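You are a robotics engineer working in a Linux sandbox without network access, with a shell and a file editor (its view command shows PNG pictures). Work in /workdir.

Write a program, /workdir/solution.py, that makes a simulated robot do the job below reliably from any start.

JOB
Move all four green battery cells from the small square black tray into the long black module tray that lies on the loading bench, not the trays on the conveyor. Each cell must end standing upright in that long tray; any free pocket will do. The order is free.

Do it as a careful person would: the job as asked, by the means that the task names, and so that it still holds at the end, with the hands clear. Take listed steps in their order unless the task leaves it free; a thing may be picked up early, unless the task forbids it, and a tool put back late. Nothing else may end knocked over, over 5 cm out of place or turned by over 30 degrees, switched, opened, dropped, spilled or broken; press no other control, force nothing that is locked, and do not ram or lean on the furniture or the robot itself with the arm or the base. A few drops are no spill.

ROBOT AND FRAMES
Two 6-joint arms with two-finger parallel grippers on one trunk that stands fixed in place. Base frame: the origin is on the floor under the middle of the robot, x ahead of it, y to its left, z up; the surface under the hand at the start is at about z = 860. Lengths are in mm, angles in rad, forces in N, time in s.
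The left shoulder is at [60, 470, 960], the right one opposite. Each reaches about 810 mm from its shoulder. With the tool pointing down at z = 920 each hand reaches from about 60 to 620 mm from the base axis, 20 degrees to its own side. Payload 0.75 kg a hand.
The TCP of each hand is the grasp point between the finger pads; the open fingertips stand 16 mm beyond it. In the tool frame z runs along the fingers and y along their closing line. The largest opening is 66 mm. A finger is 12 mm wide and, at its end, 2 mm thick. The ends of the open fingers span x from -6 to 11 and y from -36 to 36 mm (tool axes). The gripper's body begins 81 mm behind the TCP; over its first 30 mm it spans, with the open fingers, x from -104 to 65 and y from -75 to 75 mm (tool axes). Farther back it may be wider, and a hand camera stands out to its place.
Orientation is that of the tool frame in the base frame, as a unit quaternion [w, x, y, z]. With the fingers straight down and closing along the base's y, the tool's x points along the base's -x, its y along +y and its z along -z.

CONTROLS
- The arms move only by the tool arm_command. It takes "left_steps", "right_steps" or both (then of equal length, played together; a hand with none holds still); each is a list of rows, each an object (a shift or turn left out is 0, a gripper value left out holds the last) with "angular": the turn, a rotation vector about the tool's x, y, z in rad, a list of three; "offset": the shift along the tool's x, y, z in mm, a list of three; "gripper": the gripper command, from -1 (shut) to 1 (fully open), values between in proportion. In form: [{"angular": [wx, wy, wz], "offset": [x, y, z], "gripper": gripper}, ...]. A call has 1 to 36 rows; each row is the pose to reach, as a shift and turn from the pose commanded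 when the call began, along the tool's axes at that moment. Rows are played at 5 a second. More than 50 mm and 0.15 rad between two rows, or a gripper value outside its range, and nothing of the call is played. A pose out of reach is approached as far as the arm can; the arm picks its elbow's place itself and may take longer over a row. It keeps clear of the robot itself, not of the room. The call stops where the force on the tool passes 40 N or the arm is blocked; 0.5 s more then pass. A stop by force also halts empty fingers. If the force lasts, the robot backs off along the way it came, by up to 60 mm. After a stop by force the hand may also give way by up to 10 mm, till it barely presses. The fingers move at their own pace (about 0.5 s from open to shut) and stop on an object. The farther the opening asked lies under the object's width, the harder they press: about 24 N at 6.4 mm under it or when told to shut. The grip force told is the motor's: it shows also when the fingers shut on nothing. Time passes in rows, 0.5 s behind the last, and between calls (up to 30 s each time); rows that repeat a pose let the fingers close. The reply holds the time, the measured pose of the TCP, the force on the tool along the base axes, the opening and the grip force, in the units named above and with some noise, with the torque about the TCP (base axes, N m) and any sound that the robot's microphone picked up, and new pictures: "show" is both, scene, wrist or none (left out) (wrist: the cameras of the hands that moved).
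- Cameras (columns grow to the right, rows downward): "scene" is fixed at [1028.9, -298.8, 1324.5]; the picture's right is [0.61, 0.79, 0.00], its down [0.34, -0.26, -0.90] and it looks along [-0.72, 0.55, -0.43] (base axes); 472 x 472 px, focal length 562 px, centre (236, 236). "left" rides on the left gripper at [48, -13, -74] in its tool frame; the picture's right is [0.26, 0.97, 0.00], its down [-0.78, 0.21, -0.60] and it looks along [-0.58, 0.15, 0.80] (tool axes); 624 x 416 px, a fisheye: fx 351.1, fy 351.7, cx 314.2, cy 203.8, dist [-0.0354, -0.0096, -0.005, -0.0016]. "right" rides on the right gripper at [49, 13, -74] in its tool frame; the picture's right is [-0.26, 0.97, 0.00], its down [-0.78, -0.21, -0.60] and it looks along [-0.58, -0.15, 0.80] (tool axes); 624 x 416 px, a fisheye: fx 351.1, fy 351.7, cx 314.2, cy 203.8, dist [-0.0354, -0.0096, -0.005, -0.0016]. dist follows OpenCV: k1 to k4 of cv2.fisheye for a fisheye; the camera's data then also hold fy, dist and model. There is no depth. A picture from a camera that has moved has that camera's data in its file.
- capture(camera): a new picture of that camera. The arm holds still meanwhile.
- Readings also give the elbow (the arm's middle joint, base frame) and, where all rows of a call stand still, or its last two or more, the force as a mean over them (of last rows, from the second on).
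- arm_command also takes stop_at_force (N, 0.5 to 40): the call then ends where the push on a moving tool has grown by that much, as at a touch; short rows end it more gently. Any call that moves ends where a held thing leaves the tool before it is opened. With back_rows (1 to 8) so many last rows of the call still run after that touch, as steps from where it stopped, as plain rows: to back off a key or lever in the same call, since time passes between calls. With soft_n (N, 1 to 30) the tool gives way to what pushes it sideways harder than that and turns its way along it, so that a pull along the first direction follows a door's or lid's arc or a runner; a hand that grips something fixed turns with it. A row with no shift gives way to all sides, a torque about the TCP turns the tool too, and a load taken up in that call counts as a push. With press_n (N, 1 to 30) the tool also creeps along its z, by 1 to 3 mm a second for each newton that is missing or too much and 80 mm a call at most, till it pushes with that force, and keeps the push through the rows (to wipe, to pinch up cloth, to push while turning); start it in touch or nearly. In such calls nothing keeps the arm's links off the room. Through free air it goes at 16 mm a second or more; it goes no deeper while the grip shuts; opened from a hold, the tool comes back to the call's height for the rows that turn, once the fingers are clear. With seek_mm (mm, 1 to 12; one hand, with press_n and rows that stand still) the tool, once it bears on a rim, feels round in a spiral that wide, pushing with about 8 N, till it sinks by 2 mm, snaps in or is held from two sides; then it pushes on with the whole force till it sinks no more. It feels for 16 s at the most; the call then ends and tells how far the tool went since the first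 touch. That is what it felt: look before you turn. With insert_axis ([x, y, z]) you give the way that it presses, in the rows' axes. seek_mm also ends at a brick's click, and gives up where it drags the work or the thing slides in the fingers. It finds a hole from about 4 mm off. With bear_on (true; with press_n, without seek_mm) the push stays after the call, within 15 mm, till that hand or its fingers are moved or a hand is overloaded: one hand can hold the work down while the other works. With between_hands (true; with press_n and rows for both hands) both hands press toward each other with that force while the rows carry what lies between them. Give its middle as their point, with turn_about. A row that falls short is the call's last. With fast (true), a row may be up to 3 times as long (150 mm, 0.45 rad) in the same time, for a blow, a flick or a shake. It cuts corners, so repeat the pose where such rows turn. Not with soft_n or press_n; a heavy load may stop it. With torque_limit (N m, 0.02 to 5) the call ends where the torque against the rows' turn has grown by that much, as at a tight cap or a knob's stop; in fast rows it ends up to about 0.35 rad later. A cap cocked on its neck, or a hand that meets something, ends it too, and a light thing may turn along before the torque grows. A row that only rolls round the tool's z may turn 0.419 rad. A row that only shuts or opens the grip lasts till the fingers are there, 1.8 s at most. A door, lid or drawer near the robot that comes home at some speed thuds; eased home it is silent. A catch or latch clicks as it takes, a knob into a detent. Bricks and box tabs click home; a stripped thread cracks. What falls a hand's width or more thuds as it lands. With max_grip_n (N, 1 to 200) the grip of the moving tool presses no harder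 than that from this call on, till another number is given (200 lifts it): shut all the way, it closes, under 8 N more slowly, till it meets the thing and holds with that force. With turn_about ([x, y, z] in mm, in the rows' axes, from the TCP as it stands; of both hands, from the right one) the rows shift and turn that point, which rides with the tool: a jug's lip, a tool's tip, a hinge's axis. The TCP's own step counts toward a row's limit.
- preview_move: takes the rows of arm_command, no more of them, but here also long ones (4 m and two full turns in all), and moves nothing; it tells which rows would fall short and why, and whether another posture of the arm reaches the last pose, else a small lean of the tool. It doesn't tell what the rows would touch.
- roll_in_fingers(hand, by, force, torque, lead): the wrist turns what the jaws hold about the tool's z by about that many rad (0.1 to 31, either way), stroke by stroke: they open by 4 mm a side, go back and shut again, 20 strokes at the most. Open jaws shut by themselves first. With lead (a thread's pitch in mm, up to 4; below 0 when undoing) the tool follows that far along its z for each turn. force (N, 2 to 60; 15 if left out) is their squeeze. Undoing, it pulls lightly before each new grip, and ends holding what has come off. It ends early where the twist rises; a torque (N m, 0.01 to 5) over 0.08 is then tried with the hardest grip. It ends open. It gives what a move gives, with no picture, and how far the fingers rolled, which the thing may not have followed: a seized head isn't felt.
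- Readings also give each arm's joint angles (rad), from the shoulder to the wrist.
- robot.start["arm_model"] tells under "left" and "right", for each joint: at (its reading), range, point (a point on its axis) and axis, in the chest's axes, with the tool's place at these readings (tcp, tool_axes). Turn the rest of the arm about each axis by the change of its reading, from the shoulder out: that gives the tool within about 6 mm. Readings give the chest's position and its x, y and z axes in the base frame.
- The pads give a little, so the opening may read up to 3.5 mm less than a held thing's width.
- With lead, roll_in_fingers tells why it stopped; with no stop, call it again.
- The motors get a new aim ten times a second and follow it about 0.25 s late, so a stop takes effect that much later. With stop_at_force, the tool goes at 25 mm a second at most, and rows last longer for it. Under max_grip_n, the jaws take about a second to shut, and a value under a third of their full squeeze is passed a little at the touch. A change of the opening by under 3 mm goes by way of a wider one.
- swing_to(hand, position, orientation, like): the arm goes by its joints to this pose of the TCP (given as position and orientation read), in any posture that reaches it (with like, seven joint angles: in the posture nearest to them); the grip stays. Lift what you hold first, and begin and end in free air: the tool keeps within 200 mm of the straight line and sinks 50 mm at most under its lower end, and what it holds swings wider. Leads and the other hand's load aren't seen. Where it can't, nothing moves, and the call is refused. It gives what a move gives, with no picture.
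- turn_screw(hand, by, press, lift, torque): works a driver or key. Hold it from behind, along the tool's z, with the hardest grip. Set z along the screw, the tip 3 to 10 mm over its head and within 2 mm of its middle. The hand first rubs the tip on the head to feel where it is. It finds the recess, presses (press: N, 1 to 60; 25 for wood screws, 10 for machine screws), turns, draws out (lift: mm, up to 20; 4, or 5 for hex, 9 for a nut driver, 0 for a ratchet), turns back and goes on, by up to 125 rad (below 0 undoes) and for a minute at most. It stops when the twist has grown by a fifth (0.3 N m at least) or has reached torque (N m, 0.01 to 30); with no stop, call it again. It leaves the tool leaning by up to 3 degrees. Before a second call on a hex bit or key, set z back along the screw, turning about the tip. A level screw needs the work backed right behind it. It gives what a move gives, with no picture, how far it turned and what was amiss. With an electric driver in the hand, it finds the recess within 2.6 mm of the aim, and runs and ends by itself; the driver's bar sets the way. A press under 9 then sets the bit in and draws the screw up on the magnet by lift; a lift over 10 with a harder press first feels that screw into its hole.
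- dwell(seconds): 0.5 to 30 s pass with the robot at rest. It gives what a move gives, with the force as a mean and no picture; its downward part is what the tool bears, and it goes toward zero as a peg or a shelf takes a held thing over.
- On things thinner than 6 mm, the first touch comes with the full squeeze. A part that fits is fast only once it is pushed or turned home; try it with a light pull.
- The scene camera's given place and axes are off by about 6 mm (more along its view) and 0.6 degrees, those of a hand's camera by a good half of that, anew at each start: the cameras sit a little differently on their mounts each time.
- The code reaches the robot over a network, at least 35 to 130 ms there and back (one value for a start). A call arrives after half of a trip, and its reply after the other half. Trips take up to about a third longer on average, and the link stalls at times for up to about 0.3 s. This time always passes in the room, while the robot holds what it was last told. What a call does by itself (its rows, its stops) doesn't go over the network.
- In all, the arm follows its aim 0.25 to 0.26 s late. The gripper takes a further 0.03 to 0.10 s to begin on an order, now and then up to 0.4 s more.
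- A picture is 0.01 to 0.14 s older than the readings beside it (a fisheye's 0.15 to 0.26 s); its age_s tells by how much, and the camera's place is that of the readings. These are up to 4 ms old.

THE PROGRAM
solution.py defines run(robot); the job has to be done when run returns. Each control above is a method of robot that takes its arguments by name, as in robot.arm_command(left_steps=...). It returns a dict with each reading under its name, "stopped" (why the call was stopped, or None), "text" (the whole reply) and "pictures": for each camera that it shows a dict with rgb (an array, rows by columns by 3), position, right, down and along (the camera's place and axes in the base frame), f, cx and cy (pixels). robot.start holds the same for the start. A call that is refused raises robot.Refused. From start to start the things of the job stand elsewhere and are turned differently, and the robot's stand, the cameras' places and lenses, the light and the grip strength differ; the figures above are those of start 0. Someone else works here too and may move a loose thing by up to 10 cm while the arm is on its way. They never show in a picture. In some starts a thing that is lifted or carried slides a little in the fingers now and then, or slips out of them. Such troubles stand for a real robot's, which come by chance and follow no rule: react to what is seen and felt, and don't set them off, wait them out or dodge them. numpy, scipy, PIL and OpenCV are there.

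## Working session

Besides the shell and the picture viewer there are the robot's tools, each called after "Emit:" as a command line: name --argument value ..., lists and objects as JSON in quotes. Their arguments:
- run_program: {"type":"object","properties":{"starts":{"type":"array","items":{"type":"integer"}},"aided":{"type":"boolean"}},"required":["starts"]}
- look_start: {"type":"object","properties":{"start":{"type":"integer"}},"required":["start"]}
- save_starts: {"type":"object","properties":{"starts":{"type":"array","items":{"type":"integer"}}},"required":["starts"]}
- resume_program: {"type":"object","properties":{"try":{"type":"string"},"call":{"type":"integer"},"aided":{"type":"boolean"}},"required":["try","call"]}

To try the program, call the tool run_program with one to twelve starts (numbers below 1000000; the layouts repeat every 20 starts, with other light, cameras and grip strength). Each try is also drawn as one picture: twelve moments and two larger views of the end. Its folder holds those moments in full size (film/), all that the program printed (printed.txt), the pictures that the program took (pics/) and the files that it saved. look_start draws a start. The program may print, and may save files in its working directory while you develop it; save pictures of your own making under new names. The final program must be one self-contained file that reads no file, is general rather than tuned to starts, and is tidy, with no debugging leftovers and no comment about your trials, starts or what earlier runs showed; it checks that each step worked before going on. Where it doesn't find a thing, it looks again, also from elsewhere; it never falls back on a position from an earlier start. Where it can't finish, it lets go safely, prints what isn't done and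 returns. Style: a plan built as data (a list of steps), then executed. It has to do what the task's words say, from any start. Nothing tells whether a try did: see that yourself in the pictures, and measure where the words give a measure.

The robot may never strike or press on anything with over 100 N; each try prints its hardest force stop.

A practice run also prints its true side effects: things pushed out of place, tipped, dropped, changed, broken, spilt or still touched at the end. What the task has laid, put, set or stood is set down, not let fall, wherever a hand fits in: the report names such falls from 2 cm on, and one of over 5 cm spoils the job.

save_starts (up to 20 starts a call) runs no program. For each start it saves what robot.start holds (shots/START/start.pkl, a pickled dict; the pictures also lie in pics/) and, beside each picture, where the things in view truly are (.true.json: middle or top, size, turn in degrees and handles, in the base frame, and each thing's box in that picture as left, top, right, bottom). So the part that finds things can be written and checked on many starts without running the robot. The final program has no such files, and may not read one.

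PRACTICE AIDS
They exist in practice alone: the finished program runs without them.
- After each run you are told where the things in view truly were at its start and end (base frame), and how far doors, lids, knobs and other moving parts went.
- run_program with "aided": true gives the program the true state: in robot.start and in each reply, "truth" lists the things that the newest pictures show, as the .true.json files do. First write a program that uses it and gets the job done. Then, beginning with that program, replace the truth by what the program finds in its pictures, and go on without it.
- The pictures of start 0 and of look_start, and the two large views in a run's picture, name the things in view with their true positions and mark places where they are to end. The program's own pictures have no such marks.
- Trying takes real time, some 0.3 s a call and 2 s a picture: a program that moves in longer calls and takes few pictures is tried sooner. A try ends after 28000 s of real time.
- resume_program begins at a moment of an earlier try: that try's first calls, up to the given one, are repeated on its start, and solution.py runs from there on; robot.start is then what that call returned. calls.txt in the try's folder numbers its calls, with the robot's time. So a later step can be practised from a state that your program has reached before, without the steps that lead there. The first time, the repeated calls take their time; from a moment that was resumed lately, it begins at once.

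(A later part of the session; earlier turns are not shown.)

Emit:
run_program --starts '[6,7,8,9,10,11,12,13,14,15,16,17]'

```text
start 6: the program ran to its end; ended at 280 s after 177 calls; force stops 0; side effects: none; picture: runs/008_start6/film.png
truly, at the start (base frame, mm): green battery cell middle [367.0, 91.0, 898.0], turned 180.0 degrees; module tray top [515.0, 30.0, 866.0], turned 180.0 degrees; green battery cell middle [243.0, 91.0, 898.0], turned 180.0 degrees; green battery cell middle [356.0, -32.0, 898.0], turned -180.0 degrees; green battery cell middle [233.0, -32.0, 898.0], turned 180.0 degrees; spare tray middle [310.0, 30.0, 870.0], turned 180.0 degrees; module tray middle [515.0, 30.0, 870.0], turned 180.0 degrees; charger start button middle [655.0, -266.0, 904.0], slid to -0.0 (shut 0.0, open 4.0)
truly, at the end (base frame, mm): green battery cell middle [479.0, 141.0, 898.0], turned -167.0 degrees; module tray top [515.0, 30.0, 866.0], turned 180.0 degrees; green battery cell middle [469.0, 215.0, 898.0], turned -148.0 degrees; green battery cell middle [469.0, -130.0, 898.0], turned 164.0 degrees; green battery cell middle [490.0, -31.0, 898.0], turned 158.0 degrees; sponge middle [400.0, -870.0, 976.0]; charger start button middle [655.0, -266.0, 904.0], slid to -0.0 (shut 0.0, open 4.0)
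truly, parts that move: charger start button slides from 0 (shut) to 4 (open) mm: -0 at the start, -0 to -0 on the way, -0 at the end; kitchen scale tare button slides from 0 (shut) to 2 (open) mm: -0 at the start, -0 to -0 on the way, -0 at the end; scan button slides from 0 (shut) to 4 (open) mm: -0 at the start, -0 to -0 on the way, -0 at the end; charger mode switch turns from -60 (shut) to 60 (open) degrees: 0 at the start, 0 to 0 on the way, 0 at the end; charger lid turns from 0 (shut) to 100 (open) degrees: 100 at the start, 100 to 100 on the way, 100 at the end; charger left contact pin slides from 0 (shut) to 4 (open) mm: -0 at the start, -0 to -0 on the way, -0 at the end; charger right contact pin slides from 0 (shut) to 4 (open) mm: -0 at the start, -0 to -0 on the way, -0 at the end
placed 4

start 7: the program ran to its end; ended at 321 s after 217 calls; force stops 0; side effects: none; picture: runs/008_start7/film.png
truly, at the start (base frame, mm): green battery cell middle [467.0, 176.0, 898.0], turned 180.0 degrees; module tray top [615.0, 115.0, 866.0], turned 180.0 degrees; green battery cell middle [343.0, 176.0, 898.0], turned 180.0 degrees; green battery cell middle [456.0, 53.0, 898.0], turned -180.0 degrees; green battery cell middle [333.0, 53.0, 898.0], turned 180.0 degrees; spare tray middle [410.0, 115.0, 870.0], turned 180.0 degrees; module tray middle [615.0, 115.0, 870.0], turned 180.0 degrees
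truly, at the end (base frame, mm): green battery cell middle [580.0, 225.0, 898.0], turned -169.0 degrees; module tray top [615.0, 115.0, 866.0], turned 180.0 degrees; green battery cell middle [570.0, 300.0, 898.0], turned -153.0 degrees; green battery cell middle [590.0, 151.0, 898.0], turned -164.0 degrees; green battery cell middle [632.0, 300.0, 898.0], turned -138.0 degrees; spare tray middle [409.0, 118.0, 870.0], turned 180.0 degrees
truly, parts that move: kitchen scale tare button slides from 0 (shut) to 2 (open) mm: -0 at the start, -0 to -0 on the way, -0 at the end; scan button slides from 0 (shut) to 4 (open) mm: -0 at the start, -0 to -0 on the way, -0 at the end
placed 4

start 8: the program ran to its end; ended at 252 s after 165 calls; force stops 0; side effects: none; picture: runs/008_start8/film.png
truly, at the start (base frame, mm): green battery cell middle [417.0, 107.0, 898.0], turned 180.0 degrees; module tray top [565.0, 46.0, 866.0], turned 180.0 degrees; green battery cell middle [293.0, 107.0, 898.0], turned 180.0 degrees; green battery cell middle [406.0, -16.0, 898.0], turned -180.0 degrees; green battery cell middle [283.0, -16.0, 898.0], turned 180.0 degrees; spare tray middle [360.0, 46.0, 870.0], turned 180.0 degrees; module tray middle [565.0, 46.0, 870.0], turned 180.0 degrees; kitchen scale tare button middle [759.0, 205.0, 879.0], slid to -0.0 (shut 0.0, open 2.0)
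truly, at the end (base frame, mm): green battery cell middle [519.0, 182.0, 898.0], turned -168.0 degrees; module tray top [565.0, 46.0, 866.0], turned 180.0 degrees; green battery cell middle [560.0, 230.0, 898.0], turned -148.0 degrees; green battery cell middle [519.0, 82.0, 898.0], turned -166.0 degrees; green battery cell middle [580.0, 132.0, 898.0], turned -147.0 degrees; sponge middle [450.0, -870.0, 976.0]
truly, parts that move: kitchen scale tare button slides from 0 (shut) to 2 (open) mm: -0 at the start, -0 to -0 on the way, -0 at the end; scan button slides from 0 (shut) to 4 (open) mm: -0 at the start, -0 to -0 on the way, -0 at the end; charger start button slides from 0 (shut) to 4 (open) mm: -0 at the start, -0 to -0 on the way, -0 at the end; charger mode switch turns from -60 (shut) to 60 (open) degrees: 0 at the start, 0 to 0 on the way, 0 at the end
placed 4

start 9: the program ran to its end; ended at 365 s after 246 calls; force stops 0; side effects: near cell is still touched; picture: runs/008_start9/film.png
truly, at the start (base frame, mm): green battery cell middle [417.0, -70.0, 898.0], turned 180.0 degrees; module tray top [611.0, -67.0, 866.0], turned 180.0 degrees; green battery cell middle [293.0, -70.0, 898.0], turned 180.0 degrees; green battery cell middle [406.0, -193.0, 898.0], turned -180.0 degrees; green battery cell middle [282.0, -193.0, 898.0], turned 180.0 degrees; spare tray middle [360.0, -131.0, 870.0], turned 180.0 degrees; module tray middle [611.0, -67.0, 870.0], turned 180.0 degrees
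truly, at the end (base frame, mm): green battery cell middle [646.0, -227.0, 898.0], turned 151.0 degrees; module tray top [611.0, -67.0, 866.0], turned 180.0 degrees; green battery cell middle [290.0, -476.0, 1053.0], turned 112.0 degrees; green battery cell middle [563.0, -228.0, 898.0], turned 165.0 degrees; green battery cell middle [594.0, -153.0, 898.0], turned 153.0 degrees; spare tray middle [359.0, -136.0, 870.0], turned 179.0 degrees; charger start button middle [705.0, -466.0, 904.0], slid to -0.0 (shut 0.0, open 4.0)
truly, parts that move: charger start button slides from 0 (shut) to 4 (open) mm: -0 at the start, -0 to -0 on the way, -0 at the end; kitchen scale tare button slides from 0 (shut) to 2 (open) mm: -0 at the start, -0 to -0 on the way, -0 at the end; scan button slides from 0 (shut) to 4 (open) mm: -0 at the start, -0 to -0 on the way, -0 at the end; charger mode switch turns from -60 (shut) to 60 (open) degrees: 0 at the start, 0 to 0 on the way, 0 at the end; charger lid turns from 0 (shut) to 100 (open) degrees: 100 at the start, 100 to 100 on the way, 100 at the end; charger left contact pin slides from 0 (shut) to 4 (open) mm: -0 at the start, -0 to -0 on the way, -0 at the end
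Trying again: no free pocket of the long tray is in sight and reach
Trying again: no free pocket of the long tray is in sight and reach
Trying again: no free pocket of the long tray is in sight and reach
Trying again: no free pocket of the long tray is in sight and reach
Trying again: no free pocket of the long tray is in sight and reach
placed None

start 10: the program ran to its end; ended at 413 s after 286 calls; force stops 0; side effects: near cell is still touched; picture: runs/008_start10/film.png
truly, at the start (base frame, mm): green battery cell middle [367.0, 218.0, 898.0], turned 180.0 degrees; module tray top [536.0, 195.0, 866.0], turned 176.0 degrees; green battery cell middle [243.0, 218.0, 898.0], turned 180.0 degrees; green battery cell middle [356.0, 96.0, 898.0], turned -180.0 degrees; green battery cell middle [233.0, 95.0, 898.0], turned 180.0 degrees; spare tray middle [310.0, 157.0, 870.0], turned 180.0 degrees; charger start button middle [655.0, -366.0, 904.0], slid to -0.0 (shut 0.0, open 4.0); module tray middle [536.0, 195.0, 870.0], turned 176.0 degrees; charger mode switch middle [712.0, -379.0, 912.0], turned to 0.0 degrees (shut -60.0, open 60.0); charger lid middle [767.0, -475.0, 1004.0], turned to 100.0 degrees (shut 0.0, open 100.0)
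truly, at the end (base frame, mm): green battery cell middle [503.0, 383.0, 898.0], turned -151.0 degrees; module tray top [536.0, 195.0, 866.0], turned 176.0 degrees; green battery cell middle [493.0, 235.0, 898.0], turned -158.0 degrees; green battery cell middle [354.0, 98.0, 898.0], turned -180.0 degrees; green battery cell middle [292.0, 466.0, 1057.0], turned -113.0 degrees; spare tray middle [308.0, 159.0, 870.0], turned -180.0 degrees; charger start button middle [655.0, -366.0, 904.0], slid to -0.0 (shut 0.0, open 4.0); module tray middle [536.0, 195.0, 870.0], turned 176.0 degrees
truly, parts that move: charger start button slides from 0 (shut) to 4 (open) mm: -0 at the start, -0 to -0 on the way, -0 at the end; charger mode switch turns from -60 (shut) to 60 (open) degrees: 0 at the start, 0 to 0 on the way, 0 at the end; charger lid turns from 0 (shut) to 100 (open) degrees: 100 at the start, 100 to 100 on the way, 100 at the end; kitchen scale tare button slides from 0 (shut) to 2 (open) mm: -0 at the start, -0 to -0 on the way, -0 at the end; scan button slides from 0 (shut) to 4 (open) mm: -0 at the start, -0 to -0 on the way, -0 at the end
Trying again: the cell is not to be seen between the fingers
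Trying again: the cell is not seen standing in its pocket
Trying again: the cell is not to be seen between the fingers
Trying again: no free pocket of the long tray is in sight and reach
Trying again: no free pocket of the long tray is in sight and reach
placed None

start 11: the program ran to its end; ended at 490 s after 316 calls; force stops 0; side effects: none; picture: runs/008_start11/film.png
truly, at the start (base frame, mm): green battery cell middle [367.0, 72.0, 898.0], turned 180.0 degrees; module tray top [515.0, 11.0, 866.0], turned 180.0 degrees; green battery cell middle [243.0, 72.0, 898.0], turned 180.0 degrees; green battery cell middle [356.0, -51.0, 898.0], turned -180.0 degrees; green battery cell middle [233.0, -51.0, 898.0], turned 180.0 degrees; spare tray middle [310.0, 11.0, 870.0], turned 180.0 degrees; module tray middle [515.0, 11.0, 870.0], turned 180.0 degrees; kitchen scale tare button middle [709.0, 55.0, 879.0], slid to -0.0 (shut 0.0, open 2.0); marker pen middle [730.0, -250.0, 869.0], turned -96.0 degrees
truly, at the end (base frame, mm): green battery cell middle [468.0, 96.0, 898.0], turned -169.0 degrees; module tray top [514.0, 10.0, 866.0], turned 180.0 degrees; green battery cell middle [469.0, 195.0, 898.0], turned -149.0 degrees; green battery cell middle [478.0, -174.0, 898.0], turned 160.0 degrees; green battery cell middle [468.0, -100.0, 898.0], turned 153.0 degrees; charger start button middle [655.0, -416.0, 904.0], slid to -0.0 (shut 0.0, open 4.0); charger mode switch middle [712.0, -429.0, 912.0], turned to 0.0 degrees (shut -60.0, open 60.0)
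truly, parts that move: kitchen scale tare button slides from 0 (shut) to 2 (open) mm: -0 at the start, -0 to -0 on the way, -0 at the end; charger mode switch turns from -60 (shut) to 60 (open) degrees: 0 at the start, 0 to 0 on the way, 0 at the end; charger start button slides from 0 (shut) to 4 (open) mm: -0 at the start, -0 to -0 on the way, -0 at the end; scan button slides from 0 (shut) to 4 (open) mm: -0 at the start, -0 to -0 on the way, -0 at the end
Trying again: the cell is not seen standing in its pocket
placed 4

start 12: the program ran to its end; ended at 292 s after 182 calls; force stops 0; side effects: none; picture: runs/008_start12/film.png
truly, at the start (base frame, mm): green battery cell middle [399.0, 71.0, 898.0], turned 180.0 degrees; module tray top [547.0, 10.0, 866.0], turned 180.0 degrees; green battery cell middle [275.0, 71.0, 898.0], turned 180.0 degrees; green battery cell middle [388.0, -52.0, 898.0], turned -180.0 degrees; green battery cell middle [265.0, -52.0, 898.0], turned 180.0 degrees; spare tray middle [342.0, 10.0, 870.0], turned 180.0 degrees; module tray middle [547.0, 10.0, 870.0], turned 180.0 degrees; charger start button middle [655.0, -366.0, 904.0], slid to -0.0 (shut 0.0, open 4.0); kitchen scale tare button middle [709.0, 105.0, 879.0], slid to -0.0 (shut 0.0, open 2.0); marker pen middle [730.0, -200.0, 869.0], turned -96.0 degrees
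truly, at the end (base frame, mm): green battery cell middle [501.0, 96.0, 898.0], turned -174.0 degrees; module tray top [547.0, 10.0, 866.0], turned 180.0 degrees; green battery cell middle [522.0, 195.0, 898.0], turned -149.0 degrees; green battery cell middle [501.0, -52.0, 898.0], turned 172.0 degrees; green battery cell middle [501.0, -150.0, 898.0], turned 152.0 degrees
truly, parts that move: charger start button slides from 0 (shut) to 4 (open) mm: -0 at the start, -0 to -0 on the way, -0 at the end; kitchen scale tare button slides from 0 (shut) to 2 (open) mm: -0 at the start, -0 to -0 on the way, -0 at the end; charger mode switch turns from -60 (shut) to 60 (open) degrees: 0 at the start, 0 to 0 on the way, 0 at the end; charger lid turns from 0 (shut) to 100 (open) degrees: 100 at the start, 100 to 100 on the way, 100 at the end; scan button slides from 0 (shut) to 4 (open) mm: -0 at the start, -0 to -0 on the way, -0 at the end
placed 4

start 13: the program ran to its end; ended at 364 s after 247 calls; force stops 0; side effects: none; picture: runs/008_start13/film.png
truly, at the start (base frame, mm): green battery cell middle [367.0, 154.0, 898.0], turned 180.0 degrees; module tray top [515.0, 93.0, 866.0], turned -180.0 degrees; green battery cell middle [243.0, 154.0, 898.0], turned 180.0 degrees; green battery cell middle [356.0, 32.0, 898.0], turned -180.0 degrees; green battery cell middle [233.0, 31.0, 898.0], turned 180.0 degrees; spare tray middle [310.0, 93.0, 870.0], turned 180.0 degrees; module tray middle [515.0, 93.0, 870.0], turned -180.0 degrees; kitchen scale tare button middle [709.0, 105.0, 879.0], slid to -0.0 (shut 0.0, open 2.0); marker pen middle [730.0, -200.0, 869.0], turned -96.0 degrees
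truly, at the end (base frame, mm): green battery cell middle [479.0, 253.0, 898.0], turned -168.0 degrees; module tray top [515.0, 93.0, 866.0], turned 180.0 degrees; green battery cell middle [490.0, 179.0, 898.0], turned -153.0 degrees; green battery cell middle [541.0, 204.0, 898.0], turned -151.0 degrees; green battery cell middle [531.0, 278.0, 898.0], turned -128.0 degrees; charger start button middle [655.0, -366.0, 904.0], slid to -0.0 (shut 0.0, open 4.0); spare tray middle [305.0, 100.0, 870.0], turned -180.0 degrees; charger mode switch middle [712.0, -379.0, 912.0], turned to 0.0 degrees (shut -60.0, open 60.0)
truly, parts that move: kitchen scale tare button slides from 0 (shut) to 2 (open) mm: -0 at the start, -0 to -0 on the way, -0 at the end; charger mode switch turns from -60 (shut) to 60 (open) degrees: 0 at the start, 0 to 0 on the way, 0 at the end; charger start button slides from 0 (shut) to 4 (open) mm: -0 at the start, -0 to -0 on the way, -0 at the end; scan button slides from 0 (shut) to 4 (open) mm: -0 at the start, -0 to -0 on the way, -0 at the end
placed 4

start 14: the program ran to its end; ended at 294 s after 189 calls; force stops 0; side effects: none; picture: runs/008_start14/film.png
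truly, at the start (base frame, mm): green battery cell middle [367.0, 95.0, 898.0], turned 180.0 degrees; module tray top [515.0, 34.0, 866.0], turned 180.0 degrees; green battery cell middle [243.0, 95.0, 898.0], turned 180.0 degrees; green battery cell middle [356.0, -28.0, 898.0], turned -180.0 degrees; green battery cell middle [233.0, -28.0, 898.0], turned 180.0 degrees; spare tray middle [310.0, 34.0, 870.0], turned 180.0 degrees; module tray middle [515.0, 34.0, 870.0], turned 180.0 degrees; charger start button middle [655.0, -266.0, 904.0], slid to -0.0 (shut 0.0, open 4.0); marker pen middle [730.0, -100.0, 869.0], turned -96.0 degrees; charger mode switch middle [712.0, -279.0, 912.0], turned to 0.0 degrees (shut -60.0, open 60.0); kitchen scale tare button middle [709.0, 205.0, 879.0], slid to -0.0 (shut 0.0, open 2.0)
truly, at the end (base frame, mm): green battery cell middle [479.0, 95.0, 898.0], turned -171.0 degrees; module tray top [515.0, 34.0, 866.0], turned 180.0 degrees; green battery cell middle [469.0, 169.0, 898.0], turned -153.0 degrees; green battery cell middle [479.0, -53.0, 898.0], turned 170.0 degrees; green battery cell middle [469.0, -126.0, 898.0], turned 155.0 degrees; sponge middle [400.0, -870.0, 976.0]
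truly, parts that move: charger start button slides from 0 (shut) to 4 (open) mm: -0 at the start, -0 to -0 on the way, -0 at the end; charger mode switch turns from -60 (shut) to 60 (open) degrees: 0 at the start, 0 to 0 on the way, 0 at the end; kitchen scale tare button slides from 0 (shut) to 2 (open) mm: -0 at the start, -0 to -0 on the way, -0 at the end; charger lid turns from 0 (shut) to 100 (open) degrees: 100 at the start, 100 to 100 on the way, 100 at the end; scan button slides from 0 (shut) to 4 (open) mm: -0 at the start, -0 to -0 on the way, -0 at the end; charger left contact pin slides from 0 (shut) to 4 (open) mm: -0 at the start, -0 to -0 on the way, -0 at the end; charger right contact pin slides from 0 (shut) to 4 (open) mm: -0 at the start, -0 to -0 on the way, -0 at the end
placed 4

start 15: the program ran to its end; ended at 297 s after 205 calls; force stops 0; side effects: none; picture: runs/008_start15/film.png
truly, at the start (base frame, mm): green battery cell middle [417.0, 259.0, 898.0], turned 180.0 degrees; module tray top [565.0, 198.0, 866.0], turned 180.0 degrees; green battery cell middle [293.0, 259.0, 898.0], turned 180.0 degrees; green battery cell middle [406.0, 136.0, 898.0], turned -180.0 degrees; green battery cell middle [283.0, 136.0, 898.0], turned 180.0 degrees; spare tray middle [360.0, 198.0, 870.0], turned 180.0 degrees; module tray middle [565.0, 198.0, 870.0], turned 180.0 degrees
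truly, at the end (base frame, mm): green battery cell middle [519.0, 234.0, 898.0], turned -177.0 degrees; module tray top [565.0, 198.0, 866.0], turned 180.0 degrees; green battery cell middle [519.0, 334.0, 898.0], turned -149.0 degrees; green battery cell middle [561.0, 383.0, 898.0], turned -145.0 degrees; green battery cell middle [561.0, 284.0, 898.0], turned -137.0 degrees; spare tray middle [359.0, 201.0, 870.0], turned 180.0 degrees; module tray middle [565.0, 198.0, 870.0], turned 180.0 degrees; sponge middle [450.0, -870.0, 976.0]
truly, parts that move: kitchen scale tare button slides from 0 (shut) to 2 (open) mm: -0 at the start, -0 to -0 on the way, -0 at the end; scan button slides from 0 (shut) to 4 (open) mm: -0 at the start, -0 to -0 on the way, -0 at the end
Trying again: the left arm was stopped: stopped in row 5 (left hand): the held thing left the tool; the commanded pose is now the measured one
placed 4

start 16: the program ran to its end; ended at 275 s after 202 calls; force stops 0; side effects: near cell is still touched; picture: runs/008_start16/film.png
truly, at the start (base frame, mm): green battery cell middle [467.0, 124.0, 898.0], turned 180.0 degrees; module tray top [615.0, 63.0, 866.0], turned -180.0 degrees; green battery cell middle [343.0, 124.0, 898.0], turned 180.0 degrees; green battery cell middle [456.0, 2.0, 898.0], turned -180.0 degrees; green battery cell middle [333.0, 1.0, 898.0], turned 180.0 degrees; spare tray middle [410.0, 63.0, 870.0], turned 180.0 degrees; module tray middle [615.0, 63.0, 870.0], turned -180.0 degrees
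truly, at the end (base frame, mm): green battery cell middle [293.0, 465.0, 1052.0], turned -145.0 degrees; module tray top [615.0, 63.0, 866.0], turned 180.0 degrees; green battery cell middle [590.0, 199.0, 898.0], turned -160.0 degrees; green battery cell middle [453.0, 3.0, 898.0], turned -179.0 degrees; green battery cell middle [330.0, 2.0, 898.0], turned -179.0 degrees
truly, parts that move: kitchen scale tare button slides from 0 (shut) to 2 (open) mm: -0 at the start, -0 to -0 on the way, -0 at the end; scan button slides from 0 (shut) to 4 (open) mm: -0 at the start, -0 to -0 on the way, -0 at the end
Trying again: the cell does not go into the pocket
Trying again: no free pocket of the long tray is in sight and reach
Trying again: no free pocket of the long tray is in sight and reach
Trying again: no free pocket of the long tray is in sight and reach
placed None

start 17: the program ran to its end; ended at 288 s after 185 calls; force stops 0; side effects: none; picture: runs/008_start17/film.png
truly, at the start (base frame, mm): green battery cell middle [335.0, 121.0, 898.0], turned 180.0 degrees; module tray top [504.0, 86.0, 866.0], turned -179.0 degrees; green battery cell middle [211.0, 121.0, 898.0], turned 180.0 degrees; green battery cell middle [324.0, -2.0, 898.0], turned -180.0 degrees; green battery cell middle [201.0, -2.0, 898.0], turned 180.0 degrees; spare tray middle [278.0, 60.0, 870.0], turned 180.0 degrees; module tray middle [504.0, 86.0, 870.0], turned -179.0 degrees; kitchen scale tare button middle [709.0, 155.0, 879.0], slid to -0.0 (shut 0.0, open 2.0); kitchen scale middle [795.0, 210.0, 869.0], turned -90.0 degrees
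truly, at the end (base frame, mm): green battery cell middle [456.0, 171.0, 898.0], turned -163.0 degrees; module tray top [504.0, 86.0, 866.0], turned -179.0 degrees; green battery cell middle [476.0, 270.0, 898.0], turned -138.0 degrees; green battery cell middle [519.0, 172.0, 898.0], turned -153.0 degrees; green battery cell middle [468.0, 97.0, 898.0], turned -146.0 degrees; charger start button middle [655.0, -316.0, 904.0], slid to -0.0 (shut 0.0, open 4.0)
truly, parts that move: kitchen scale tare button slides from 0 (shut) to 2 (open) mm: -0 at the start, -0 to -0 on the way, -0 at the end; charger start button slides from 0 (shut) to 4 (open) mm: -0 at the start, -0 to -0 on the way, -0 at the end; scan button slides from 0 (shut) to 4 (open) mm: -0 at the start, -0 to -0 on the way, -0 at the end
placed 4
```

```bash
cd /workdir/runs; cat > /workdir/dev/tr.sh <<'E'
#!/bin/bash
# tr.sh RUNDIR before after : context round troubles
grep -v "nudge" /workdir/runs/$1/trace.txt | cut -c1-190 | grep -B$2 -A$3 -m${4:-2} TROUBLE
E
chmod +x /workdir/dev/tr.sh; echo ==9; ../dev/tr.sh 008_start9 22 2 1; echo ==15;  ../dev/tr.sh 008_start15 14 16 1; echo ==10;  ../dev/tr.sh 008_start10 14 8 4
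```

```text
==9
    cells [293.6 -74.2 898.5] 1.00/0.75;
  move #220 r t 321.5 [291.4 -75.  924.1] err [-0.5  1.3 -0.2] rot [ 0.3 -0.3  0.4] lean 32 F [0.0, 1.8, 7.2]
  look #221 r 18 {'square': [355.0, -145.0]} rise -9.4 [ 4.8  1.8 -0.6]
    cells [296.9 -74.8 898.4] 1.00/0.79;
  move #222 r t 323.6 [294.5 -75.9 912. ] err [ 0.2 -1.   1.2] rot [0.1 0.2 0.3] lean 32 F [-0.5, -1.2, 4.5]
  look #223 r 16 {'square': [356.0, -145.0]} rise -9.6 [ 4.7  1.9 -0.5]
    cells [298.  -74.3 898.4] 1.00/0.80;
  move #224 r t 325.4 [295.5 -75.5 911.9] err [-0.  -1.1 -1.1] rot [-0.4  0.1 -0.2] lean 32 F [-6.8, -11.1, 1.7]
  look #225 r 16 {'square': [355.0, -145.0]} rise -9.3 [ 4.7  1.9 -0.5]
    cells [297.6 -74.1 898.4] 1.00/0.80;
LIFT
  move #227 r t 330.4 [295.7 -75.8 936.5] err [-1.5 -1.  -4.7] rot [-0.2  0.2  0.3] lean 32 F [1.3, 1.5, -10.6]
  move #228 r t 332.1 [ 294.2  -76.8 1000. ] err [0.7 0.2 1.2] rot [ 0.   0.1 -0.2] lean 31 F [1.3, 1.9, -9.1]
  look #229 r 26 {'long': [616.0, -49.0], 'square': [352.0, -141.0]} rise -9.5 [ 5.2  1.7 -0.9] held [5.  0.3 8.9] [-27.9   0.1] 0.75
CARRY
    cells [ 588.2 -182.7  898.5] 1.00/0.63;
  move #230 r t 337.3 [ 561.2 -105.4  998.8] err [-1.2  1.3 -1.2] rot [ 0.4  0.8 -0.3] lean 29 F [-20.3, -13.2, -6.7]
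  look #231 r 65 {'long': [617.0, -25.0]} rise -9.2 [ 5.8  1.5 -1.2] held [ 5.7 -0.   8.8] [-27.9   0.5] 0.73
    cells [ 591.1 -159.2  898.5] 1.00/0.84; [ 638.4 -236.5  898.5] 1.00/0.82;
  move #232 r t 339.5 [585.7 -84.4 999.1] err [-1.1 -1.7 -1.3] rot [-0.2 -0.2  0.2] lean 29 F [-24.9, -15.3, -7.9]
  look #233 r 55 {'long': [612.0, -72.0]} rise -9.3 [ 5.8  1.5 -1.2] held [5.6 0.5 9.1] [-28.2   0.5] 0.71
    cells [ 640.1 -234.4  898.5] 1.00/0.82;
!! TROUBLE no free pocket of the long tray is in sight and reach
PLAN
EXECUTE
==15
    cells [287.5 255.3 898.5] 1.00/0.74; [411.5 250.3 898.5] 1.00/0.78; [396.3 128.1 898.5] 1.00/0.82;
GRASP
  move #12 l t 24.6 [ 289.1  250.8 1000. ] err [-1.3  1.1  1.1] rot [-0.1  0.1 -0.1] lean 0 F [-7.8, 8.7, -3.5]
  move #13 l t 25.7 [289.1 250.8 969. ] err [ 1.5 -1.8  2.8] rot [-0.1 -0.5 -0.2] lean 0 F [1.5, -0.1, 5.4]
  look #14 l 104 {'long': [559.0, 187.0], 'square': [354.0, 193.0]} rise -2.1 [-1.9  2.5 -0. ]
    cells [412.8 252.6 898.5] 1.00/0.79; [398.3 130.4 898.5] 1.00/0.83; [288.9 256.7 898.5] 1.00/0.79;
  move #15 l t 29.0 [290.5 252.1 926. ] err [-0.2 -0.8  0.3] rot [-0.  -0.2 -0.3] lean 0 F [0.4, -2.7, 6.3]
  look #16 l 40 {'square': [355.0, 194.0]} rise -1.7 [-1.8  2.7 -0. ]
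    cells [289.2 257.1 898.6] 1.00/0.90; [397.6 132.7 898.5] 1.00/0.73; [413.6 253.3 898.5] 1.00/0.77;
  move #17 l t 31.1 [290.8 252.5 914. ] err [-0.1 -0.4  0.6] rot [-0.1  0.3  0.2] lean 0 F [0.0, -1.6, 6.4]
  look #18 l 30 {'square': [355.0, 194.0]} rise -2.3 [-1.8  2.7 -0. ]
    cells [289.2 257.5 898.6] 1.00/0.90; [409.5 254.5 912.5] 1.00/0.74; [401.5 129.7 898.5] 1.00/0.84;
LIFT
  move #20 l t 36.2 [290.6 252.7 937.5] err [-0.2  1.4 -0.1] rot [ 0.3 -0.1  0. ] lean 0 F [-0.3, -0.8, -9.3]
!! TROUBLE the left arm was stopped: stopped in row 5 (left hand): the held thing left the tool; the commanded pose is now the measured one
PLAN
SURVEY
  move #24 l t 41.1 [ 320.3  235.7 1060. ] err [ -0.8  -0.1 -11.2] rot [ 0.9  1.2 -0.2] lean 0 F [-8.7, 6.1, -5.9]
  look #25 l 132 {'long': [559.0, 185.0], 'square': [353.0, 195.0]} rise -1.4 [-2.   2.6 -0. ]
    cells [273.2 137.  898.5] 1.00/0.79; [396.8 131.5 898.5] 1.00/0.80; [412.4 253.5 898.5] 1.00/0.73;
  move #26 l t 44.0 [ 262.5  296.1 1060. ] err [ 2.1 -2.5  3. ] rot [-0.4 -0.5 -0. ] lean 0 F [8.4, -7.1, 3.8]
  look #27 l 122 {'long': [556.0, 183.0], 'square': [351.0, 193.0]} rise -2.6 [-2.   2.5 -0. ]
    cells [409.9 251.2 898.5] 1.00/0.82; [286.2 257.3 898.5] 1.00/0.72;
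EXECUTE
FIND [286.2 257.3 898.5]
  move #29 l t 48.2 [ 256.4  285.3 1020. ] err [ 3.8 -0.7  0.3] rot [ 0.2 -0.2  0.1] lean 0 F [1.2, 0.0, 5.2]
  look #30 l 153 {'long': [557.0, 184.0], 'square': [351.0, 193.0]} rise -2.2 [-2.   2.5 -0. ]
    cells [410.5 251.5 898.5] 1.00/0.79; [286.7 256.9 898.5] 1.00/0.76; [395.  129.5 898.5] 1.00/0.86;
GRASP
  move #31 l t 50.8 [ 288.3  252.3 1000. ] err [-2.5  2.2 -1.1] rot [ 0.2  0.1 -0.2] lean 0 F [-6.5, 7.9, -3.3]
  move #32 l t 52.0 [288.3 252.3 969. ] err [ 1.9 -2.1  2.4] rot [ 0.1 -0.3 -0. ] lean 0 F [0.5, -1.2, 5.7]
==10
  look #124 l 70 {'long': [544.0, 197.0], 'square': [315.0, 169.0]} rise 2.7 [ 4.6 -3.2 -0.1] held [ 1.1 -0.1  9.7] [ 0.4 -0.4] 0.78
CARRY
    cells [359.3 105.5 898.5] 1.00/0.73;
  move #125 l t 181.9 [ 516.   334.1 1002. ] err [-2.2 -0.6 -1.5] rot [-0.8  0.5 -0. ] lean 1 F [-17.1, 6.0, -5.9]
  look #126 l 70 {'long': [536.0, 201.0]} rise 1.6 [ 4.3 -3.1 -0.1] held [ 0.9 -0.1  9.9] [ 0.3 -0.5] 0.83
    cells [493.8 242.  898.5] 1.00/0.81;
INSERT
  move #127 l t 184.6 [506.4 337.1 964.3] err [ 1.  -0.2 -2.2] rot [ 0.4  0.1 -0.1] lean 1 F [19.8, -5.8, 1.6]
  look #128 l 50 {'long': [535.0, 201.0]} rise 1.8 [ 4.3 -3.  -0.1] held [0.8 0.3 9.4] [ 0.4 -0.5] 0.85
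    foot [ 0.9  0.4 33.9]
    cells [492.8 242.4 898.5] 1.00/0.83;
  move #129 l t 187.5 [506.1 337.  940.8] err [ 1.6 -2.1  3.5] rot [-0.4 -0.3 -0.1] lean 1 F [-0.1, -0.4, 4.6]
  look #130 l 46 {'long': [534.0, 200.0]} rise 1.6 [ 4.2 -3.  -0.1] held [0.9 0.1 9.8] [ 0.4 -0.5] 0.86
    foot [ 2.1 -2.8 14.7]
!! TROUBLE the cell is not to be seen between the fingers
PLAN
EXECUTE
LIFT
  move #146 l t 211.4 [503.3 337.5 940.4] err [-1.   2.  -7.1] rot [0.2 0.5 0.1] lean 2 F [1.0, 0.4, -8.6]
  move #147 l t 213.0 [ 502.3  339.5 1000. ] err [-0.5 -1.4  1.1] rot [-0.  -0.1  0.1] lean 1 F [1.6, -0.1, -8.3]
  look #148 l 72 {'long': [536.0, 200.0]} rise 2.5 [ 4.3 -3.1 -0.1] held [3.4 0.2 0.5] [16.9 -1.3] 0.82
CARRY
    cells [493.5 241.9 898.5] 1.00/0.79;
--
INSERT
  move #153 l t 220.7 [513.8 384.4 952.9] err [ 0.8 -0.8  1. ] rot [-0.   0.1  0.1] lean 17 F [23.8, -4.4, 2.7]
  look #154 l 38 {'long': [537.0, 200.0]} rise -0.7 [ 3.9 -3.2 -0.2] held [ 3.8 -0.1  0.7] [16.9 -1.1] 0.80
    foot [ 1.  -1.3 36. ]
    cells [494.3 240.7 898.5] 1.00/0.64;
  move #155 l t 223.6 [514.1 384.9 929.8] err [ 0.1 -0.3  3.7] rot [-0.2 -0.6 -0. ] lean 17 F [2.6, -0.8, 5.1]
  look #156 l 37 {'long': [536.0, 201.0]} rise -1.1 [ 4.  -3.1 -0.2] held [ 3.9 -0.   1.1] [16.9 -1. ] 0.80
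    foot [ 0.8 -0.5 14.5]
  look #169 l 29 {'long': [535.0, 200.0]} rise -1.1 [ 4.  -3.  -0.2] held [ 4.  -0.   0.7] [16.5 -0.8] 0.81
    foot [ -0.2  -0.6 -13.4]
RELEASE
  move #171 l t 246.2 [ 514.1  385.2 1000. ] err [-0.8  0.2 -7.9] rot [ 0.4  1.  -0.2] lean 16 F [-14.2, 2.4, -6.2]
  look #172 l 48 {'long': [538.0, 200.0]} rise -0.9 [ 4.  -3.  -0.2]
    cells [495.2 239.7 898.5] 1.00/0.83;
!! TROUBLE the cell is not seen standing in its pocket
PLAN
SURVEY
  move #175 l t 252.6 [ 250.9  148.3 1060. ] err [-1.9  1.2 -4.3] rot [ 1.1 -0.9  0. ] lean 0 F [-0.2, 3.0, -4.8]
  look #176 l 107 {'long': [552.0, 195.0], 'square': [323.0, 164.0]} rise 3.3 [ 4.7 -3.5 -0.2]
    cells [510.7 235.9 898.5] 1.00/0.81; [245.1 103.9 898.5] 1.00/0.67; [368.3 101.2 898.5] 1.00/0.80;
  move #177 l t 256.8 [ 434.5  333.8 1060. ] err [-0.5 -2.5 -4.1] rot [-0.9  1.  -0.2] lean 0 F [-12.7, 5.4, -7.2]
  look #178 l 77 {'long': [537.0, 200.0]} rise 1.8 [ 4.3 -3.  -0.2]
    cells [353.9 106.2 898.5] 1.00/0.87; [508.5 388.7 898.5] 1.00/0.77;
--
    foot [ 0.7  0.5 -0.1]
  move #245 l t 352.8 [514.4 312.3 939.2] err [-2.1  1.1 -5.6] rot [-0.   0.7  0.2] lean 2 F [-1.2, -0.1, -7.2]
  look #246 l 43 {'long': [536.0, 201.0]} rise 1.6 [ 4.3 -3.  -0.2] held [-0.3 -0.   8. ] [ 1.7 -0.5] 0.82
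    foot [-2.8  0.5  7.1]
  look #256 l 38 {'long': [536.0, 201.0]} rise 1.6 [ 4.3 -3.  -0.2] held [-0.1 -0.1  8.2] [ 1.6 -0.4] 0.84
    foot [ 0.6 -0.5 -1.2]
  move #257 l t 368.8 [514.6 311.9 939.5] err [-2.2  0.6 -2.4] rot [ 0.   0.1 -0.1] lean 2 F [-17.5, 5.5, -2.6]
  look #258 l 42 {'long': [536.0, 201.0]} rise 1.2 [ 4.3 -3.  -0.2] held [-0.4  0.1  8. ] [ 1.8 -0.4] 0.84
    foot [-2.  -0.   9.5]
  look #267 l 38 {'long': [536.0, 201.0]} rise 1.3 [ 4.3 -3.  -0.2] held [ 0.  -0.1  7.9] [ 1.7 -0.7] 0.83
    foot [ 1.1 -0.3 -1.3]
  move #268 l t 383.5 [514.8 312.2 939.2] err [-2.8  0.5 -8.6] rot [ 0.2  0.8 -0.3] lean 2 F [-16.1, 4.7, -4.5]
  look #269 l 41 {'long': [536.0, 201.0]} rise 1.0 [ 4.3 -3.  -0.2] held [-0.3 -0.1  7.9] [ 2.1 -0.7] 0.83
    foot [-2.5 -0.1  3.7]
!! TROUBLE the cell is not to be seen between the fingers
PLAN
EXECUTE
LIFT
  move #282 l t 403.1 [511.8 313.  936.2] err [-0.8  0.2 -8.2] rot [0.2 0.5 0.2] lean 1 F [0.7, 0.6, -8.6]
  move #283 l t 404.7 [ 511.   313.2 1000. ] err [-0.9  0.  -0.9] rot [-0.  -0.1 -0. ] lean 1 F [1.3, -0.4, -7.7]
  look #284 l 79 {'long': [538.0, 201.0]} rise 2.0 [ 4.4 -3.  -0.2] held [ 4.3  0.1 -2.5] [20.6 -1.4] 0.77
CARRY
    cells [509.5 388.9 898.5] 1.00/0.77; [495.3 242.2 898.5] 1.00/0.79;
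!! TROUBLE no free pocket of the long tray is in sight and reach
PLAN
EXECUTE
LIFT
  look #285 l 78 {'long': [537.0, 201.0]} rise 2.0 [ 4.3 -3.  -0.2] held [ 4.3 -0.2 -2.3] [20.6 -1.3] 0.78
CARRY
    cells [495.  242.  898.5] 1.00/0.78; [509.3 388.8 898.5] 1.00/0.77;
!! TROUBLE no free pocket of the long tray is in sight and reach
  move #286 l t 412.7 [ 300.  470. 1060.] err [0.5 0.1 2.9] rot [-0.7 -1.1 -0.5] lean 0 F [10.6, -0.2, 3.1]
```

```bash
cd /workdir/runs; echo ==11; ../dev/tr.sh 008_start11 12 12 1; echo ==16;  grep -B150 -m1 TROUBLE 008_start16/trace.txt | cut -c1-150 | grep -v "look\|cells" | sed 's/lead.*//' | head -130; ../dev/tr.sh 008_start16 3 16 1
```

```text
==11
    foot [-2.3  0.6  7.6]
  look #243 l 30 {'long': [517.0, 8.0]} rise -1.5 [-1.1  2.5 -0. ] held [-0.4  0.1  9.2] [ 0.7 -0.5] 0.77
    foot [-1.1 -0.2 -1.5]
  move #244 l t 365.0 [469.9 191.9 938.7] err [-1.9  0.8 -4.2] rot [0.1 0.1 0. ] lean 1 F [-14.4, 8.9, -5.2]
  look #245 l 31 {'long': [517.0, 8.0]} rise -1.4 [-1.1  2.6 -0. ] held [-0.1  0.   9. ] [ 0.8 -0.4] 0.80
    foot [-1.8 -0.6  8.9]
  look #258 l 26 {'long': [518.0, 8.0]} rise -1.6 [-1.1  2.4 -0. ] held [-0.1 -0.   9.2] [-1.5 -0.4] 0.70
    foot [ -0.3  -0.2 -13.2]
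RELEASE
  move #260 l t 388.9 [ 469.3  192.  1000. ] err [-1.3  1.5 -8.9] rot [ 0.4  0.8 -0.2] lean 2 F [-1.0, -0.6, -7.7]
  look #261 l 55 {'long': [517.0, 8.0]} rise -1.2 [-1.3  2.4 -0. ]
    cells [367.5  65.5 898.5] 1.00/0.78; [466.  193.4 912.5] 1.00/0.67;
!! TROUBLE the cell is not seen standing in its pocket
PLAN
SURVEY
  move #264 l t 395.4 [ 300.  470. 1060.] err [-2.9 -0.5  2.8] rot [-0.8 -1.4  0. ] lean 0 F [10.4, 0.1, 5.0]
  move #265 r t 398.7 [ 421.4 -169.9 1060. ] err [ 1.5 -3.8 -7.5] rot [-1.3  0.7 -0.6] lean 0 F [-14.3, -13.2, -9.6]
  look #266 r 87 {'long': [513.0, 10.0], 'square': [307.0, 10.0]} rise -3.4 [3.1 1.  0.1]
    cells [ 475.9 -174.8  898.5] 1.00/0.68; [364.4  71.7 898.5] 1.00/0.75; [ 466.5 -101.4  898.5] 1.00/0.76;
  move #267 r t 403.3 [ 300. -470. 1060.] err [ 0.8  0.7 -2.1] rot [ 1.1 -0.8  0.7] lean 0 F [11.7, -0.2, 4.0]
  move #268 l t 406.5 [ 363.7  175.6 1060. ] err [ 1.7  1.5 -5.9] rot [0.6 0.6 0.2] lean 0 F [-10.4, 10.7, -9.0]
  look #269 l 89 {'long': [515.0, 8.0], 'square': [309.0, 4.0]} rise -0.7 [-1.   2.2 -0. ]
    cells [466.6 192.4 898.5] 1.00/0.71; [365.2  66.1 898.5] 1.00/0.72;
EXECUTE
FIND [364.4  71.7 898.5]
==16
  move #5 l t 12.9 [ 374.7  168.9 1060. ] err [-1.  -1.2 -0.9] rot [-0.2 -0.1 -0.2] lean 0 F [15.6, -17.5, 8.0]
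EXECUTE
FIND [347.1 122.6 898.5]
  move #8 l t 19.3 [ 300.   470.1 1000. ] err [ 0.5 -0.9  3.1] rot [-0.9 -0.5 -0.3] lean 0 F [13.6, -2.8, 5.3]
  fingers left [-1.1 -0.3 -2. ]
  move #10 l t 23.4 [ 321.1  154.2 1020. ] err [-0.3  3.2 -6.6] rot [1.1 0.6 0.2] lean 0 F [-11.0, 14.6, -7.3]
GRASP
  move #12 l t 26.4 [ 347.7  120.7 1000. ] err [ 1.3 -2.1 -0.1] rot [-0.   0.1 -0.3] lean 16 F [12.4, -14.6, 3.6]
  move #13 l t 27.6 [347.7 120.7 968.1] err [ 0.7 -1.2  3.1] rot [-0.3 -0.4  0.2] lean 16 F [2.1, -2.2, 7.0]
  move #15 l t 30.6 [345.9 119.3 925.1] err [0.4 0.5 1.4] rot [ 0.1 -0.1 -0.2] lean 16 F [2.9, -2.0, 7.2]
  move #17 l t 32.8 [344.9 118.4 913.2] err [-0.8  0.6 -0.5] rot [-0.1  0.2  0.2] lean 16 F [3.3, -2.6, 6.6]
LIFT
  move #20 l t 37.9 [343.5 118.7 936.2] err [-1.3  1.9 -7. ] rot [ 0.8  0.4 -0.2] lean 16 F [0.0, 1.3, -9.7]
  move #21 l t 39.5 [ 342.2  120.6 1000. ] err [-0.7  0.5  1.2] rot [-0.1  0.  -0. ] lean 15 F [0.4, 0.9, -9.6]
CARRY
  move #23 l t 44.4 [ 575.8  181.8 1018.5] err [-0.7 -1.7  1.3] rot [-0.5  0.5 -0.1] lean 15 F [-27.8, 15.8, -10.6]
INSERT
  move #25 l t 47.0 [579.9 171.  983.6] err [ 2.  -0.7  4.4] rot [-0.1 -0.6  0.1] lean 15 F [6.2, -2.2, 7.7]
    foot [ 2.2  0.8 37.7]
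  move #27 l t 50.1 [580.1 170.7 960.9] err [ -0.9  -0.1 -13. ] rot [ 0.5  0.9 -0.1] lean 15 F [13.2, -8.7, -1.3]
    foot [-2.8 -0.2 -0.9]
    foot [-3.6 -0.3 -0.4]
  move #30 l t 53.4 [580.2 170.1 960.9] err [-1.7  0.3 -3.2] rot [ 0.4  0.6 -0.3] lean 15 F [-3.1, 1.9, -10.0]
    foot [-2.1 -0.8  9.7]
   nudge #32 [ 1.7  0.6 -2. ] -> [ 1.5 -0.2  8.7] 
   nudge #33 [-1.2  0.2 -2. ] -> [ 0.8 -0.   8.9] 
   nudge #34 [-0.6  0.  -2. ] -> [-0.1  0.9  6.5] 
   nudge #35 [ 0.1 -0.7 -2. ] -> [0.6 0.8 6.8] 
   nudge #36 [-0.5 -0.7 -2. ] -> [1.4 0.5 5.9] 
   nudge #37 [-1.1 -0.4 -2. ] -> [-0.3  0.8  4.6] 
   nudge #38 [ 0.3 -0.7 -2. ] -> [-0.4  0.7  4.7] 
    foot [-0.6  0.9  5.1]
  move #40 l t 66.2 [580.3 170.  960.9] err [-1.   0.9 -0.5] rot [ 0.1 -0.   0. ] lean 15 F [-21.1, 14.1, -8.6]
    foot [-1.1  0.1 11.9]
   nudge #42 [ 0.9 -0.1 -2. ] -> [ 0.5 -0.  12.4] 
   nudge #43 [-0.4  0.  -2. ] -> [ 1.5 -0.3 12.3] 
   nudge #44 [-1.2  0.2 -2. ] -> [ 0.9 -0.2  8.6] 
   nudge #45 [-0.7  0.1 -2. ] -> [ 0.4 -0.3  4.8] 
   nudge #46 [-0.3  0.3 -2. ] -> [-0.8 -0.4  1.9] 
   nudge #47 [ 0.6  0.3 -2. ] -> [-0.7 -0.5  2. ] 
   nudge #48 [ 0.6  0.4 -2. ] -> [ 0.5 -0.3  1.9] 
   nudge #49 [-0.4  0.3 -2. ] -> [ 1.4 -0.4  1.9] 
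    foot [ 1.3 -0.4  1.5]
  move #51 l t 80.4 [580.3 169.9 961.1] err [-2.1 -0.3 -5.8] rot [-0.   0.5  0. ] lean 15 F [-23.0, 13.6, -9.2]
    foot [-1.7 -1.5  6.7]
   nudge #53 [ 1.4  1.2 -2. ] -> [-0.6 -0.7  7.2] 
   nudge #54 [ 0.5  0.6 -2. ] -> [0.5 0.3 7.1] 
   nudge #55 [-0.4 -0.2 -2. ] -> [1.7 0.2 6.3] 
   nudge #56 [-1.4 -0.2 -2. ] -> [0.6 0.1 0.5] 
   nudge #57 [-0.5 -0.1 -2. ] -> [ 1.6  0.2 -0.5] 
    foot [ 0.7  0.2 -0.5]
  move #59 l t 90.4 [580.3 169.8 961. ] err [-1.3  0.8  0.1] rot [ 0.1  0.3 -0.3] lean 15 F [-25.3, 16.0, -7.9]
    foot [-1.2 -0.2 12.2]
   nudge #61 [ 0.9  0.1 -2. ] -> [ 0.6 -0.4 13.1] 
   nudge #62 [-0.5  0.3 -2. ] -> [ 2.5 -0.4 12.5] 
   nudge #63 [-2.   0.3 -2. ] -> [-0.2  0.3  7.9] 
   nudge #64 [ 0.2 -0.2 -2. ] -> [-0.4  0.2  7.6] 
   nudge #65 [ 0.4 -0.2 -2. ] -> [0.9 0.2 3.6] 
   nudge #66 [-0.8 -0.2 -2. ] -> [ 0.5  0.3 -0.5] 
   nudge #67 [-0.4 -0.3 -2. ] -> [-1.2  0.2 -0.7] 
    foot [-0.9  0.3 -0.7]
  move #69 l t 103.4 [580.1 169.9 961.1] err [-0.9  0.2  0.4] rot [ 0.2  0.3 -0.1] lean 15 F [-29.4, 18.6, -8.5]
    foot [-1.1 -0.4 12.8]
   nudge #71 [ 0.9  0.4 -2. ] -> [ 2.4 -0.7 11.9] 
   nudge #72 [-1.9  0.6 -2. ] -> [-1.6  0.3  4.9] 
   nudge #73 [ 1.2 -0.2 -2. ] -> [1.5 0.3 1.4] 
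    foot [1.3 0.4 1.1]
  move #75 l t 110.8 [580.2 170.2 961.2] err [-0.7  2.4 -4.4] rot [0.5 0.7 0.2] lean 15 F [-2.0, 2.6, -10.0]
    foot [-2.8  1.7  8.4]
   nudge #77 [ 2.3 -1.3 -2. ] -> [ 0.8  1.3 10. ] 
   nudge #78 [-0.7 -1.  -2. ] -> [0.5 1.1 7.4] 
   nudge #79 [-0.4 -0.9 -2. ] -> [ 0.7 -1.3  7.5] 
   nudge #80 [-0.6  1.  -2. ] -> [ 1.1 -1.2  8. ] 
    foot [ 1.1 -0.9  8.3]
  move #82 l t 119.3 [580.3 170.3 960.9] err [-2.1 -1.3 -3.9] rot [0.1 0.3 0. ] lean 15 F [-0.6, -0.2, -10.1]
    foot [-1.5 -2.3  8.8]
   nudge #84 [ 1.2  1.8 -2. ] -> [-0.1 -0.8 10. ] 
   nudge #85 [ 0.1  0.6 -2. ] -> [0.9 0.2 7.9] 
   nudge #86 [-0.7 -0.2 -2. ] -> [1.  0.1 6.7] 
   nudge #87 [-0.8 -0.1 -2. ] -> [0.5 0.2 6.5] 
   nudge #88 [-0.4 -0.2 -2. ] -> [1.  0.4 6.7] 
    foot [1.  0.5 6.4]
  move #90 l t 129.3 [580.2 170.2 960.9] err [-1.5  2.7 -4.1] rot [0.3 0.5 0.1] lean 15 F [-17.2, 11.1, -7.6]
    foot [-3.2  1.6  8.2]
   nudge #92 [ 2.6 -1.3 -2. ] -> [1.7 0.8 9.7] 
   nudge #93 [-1.3 -0.6 -2. ] -> [1.2 0.2 9.4] 
    foot [1.2 0.2 9. ]
  move #95 l t 134.8 [580.  170.1 961.1] err [-1.8  0.5 -1.4] rot [ 0.2  0.3 -0.1] lean 15 F [-23.7, 13.4, -8.1]
    foot [-2.3 -0.7 11.3]
   nudge #97 [ 1.8  0.6 -2. ] -> [-0.1 -1.1 14.8] 
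    foot [-0.  -0.6 14.7]
  move #99 l t 139.2 [580.3 170.1 960.8] err [-0.4  0.4  2.2] rot [ 0.  -0.2 -0.1] lean 15 F [-21.8, 12.2, -6.2]
    foot [ 0.   0.2 13.7]
   nudge #101 [-0.  -0.2 -2. ] -> [ 1.5  0.7 11. ] 
   nudge #102 [-1.2 -0.6 -2. ] -> [1.3 0.6 9.8] 
   nudge #103 [-1.1 -0.5 -2. ] -> [-0.   0.6  4.7] 
   nudge #104 [ 0.  -0.5 -2. ] -> [-0.3  0.3  3. ] 
   nudge #105 [ 0.2 -0.2 -2. ] -> [ 1.2 -0.2  2.6] 
   nudge #106 [-1.   0.2 -2. ] -> [ 0.9 -0.1 -0.7] 
   nudge #107 [-0.7  0.1 -2. ] -> [ 1.4 -0.3 -0.8] 
    foot [ 1.  -0.3 -0.5]
  move #109 l t 152.0 [580.6 170.1 960.7] err [-1.4  0.9 -5.3] rot [ 0.5  0.7 -0.3] lean 15 F [-12.2, 7.8, -10.2]
    foot [-1.8  0.1  7.8]
   nudge #111 [ 1.4 -0.1 -2. ] -> [1.9 1.  6. ] 
   nudge #112 [-1.5 -0.8 -2. ] -> [-0.1  0.7  3.5] 
   nudge #113 [ 0.1 -0.5 -2. ] -> [-0.6  0.2  1.3] 
   nudge #114 [ 0.4 -0.2 -2. ] -> [-1.  -0.   1.5] 
    foot [-1.1  0.1  1.5]
!! TROUBLE the cell does not go into the pocket
    foot [-1.8  0.1  7.8]
  look #115 l 68 {'long': [613.0, 57.0]} rise -2.8 [ 3.9  0.3 -0.1] held [ 7.5  0.4 31.7] [-14.6   0.3] 0.86
    foot [-1.1  0.1  1.5]
!! TROUBLE the cell does not go into the pocket
PLAN
EXECUTE
LIFT
  move #116 l t 161.5 [579.6 169.9 975.7] err [-1.6 -0.1 -4.2] rot [ 0.1  0.3 -0.3] lean 14 F [-29.5, 17.4, -8.8]
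  move #117 l t 162.5 [ 578.   169.8 1000. ] err [ 0.1 -0.1  0.8] rot [-0.  -0.1  0.1] lean 14 F [-28.3, 17.5, -10.4]
  look #118 l 91 {'long': [614.0, 58.0]} rise -2.3 [ 3.7  0.3 -0.1] held [ 7.3 -0.1 31.9] [-14.7   0.3] 0.86
CARRY
    cells
  move #119 l t 164.7 [ 579.5  170.8 1022.3] err [-0.2 -1.  -0.7] rot [-0.1  0.  -0. ] lean 15 F [-14.1, 7.5, -4.1]
  look #120 l 97 {'long': [615.0, 59.0]} rise -2.3 [ 3.6  0.3 -0. ] held [ 7.4 -0.  31.7] [-14.6   0.1] 0.84
    cells
INSERT
  move #121 l t 167.5 [590.2 195.4 984.1] err [ 0.7 -1.6 -7.2] rot [0.  0.6 0. ] lean 15 F [34.1, -19.7, 7.3]
  look #122 l 78 {'long': [612.0, 58.0]} rise -2.4 [ 3.9  0.3 -0.1] held [ 7.7  0.2 31.6] [-14.7   0.2] 0.87
    foot [ 0.2 -1.9 27.6]
    cells
```

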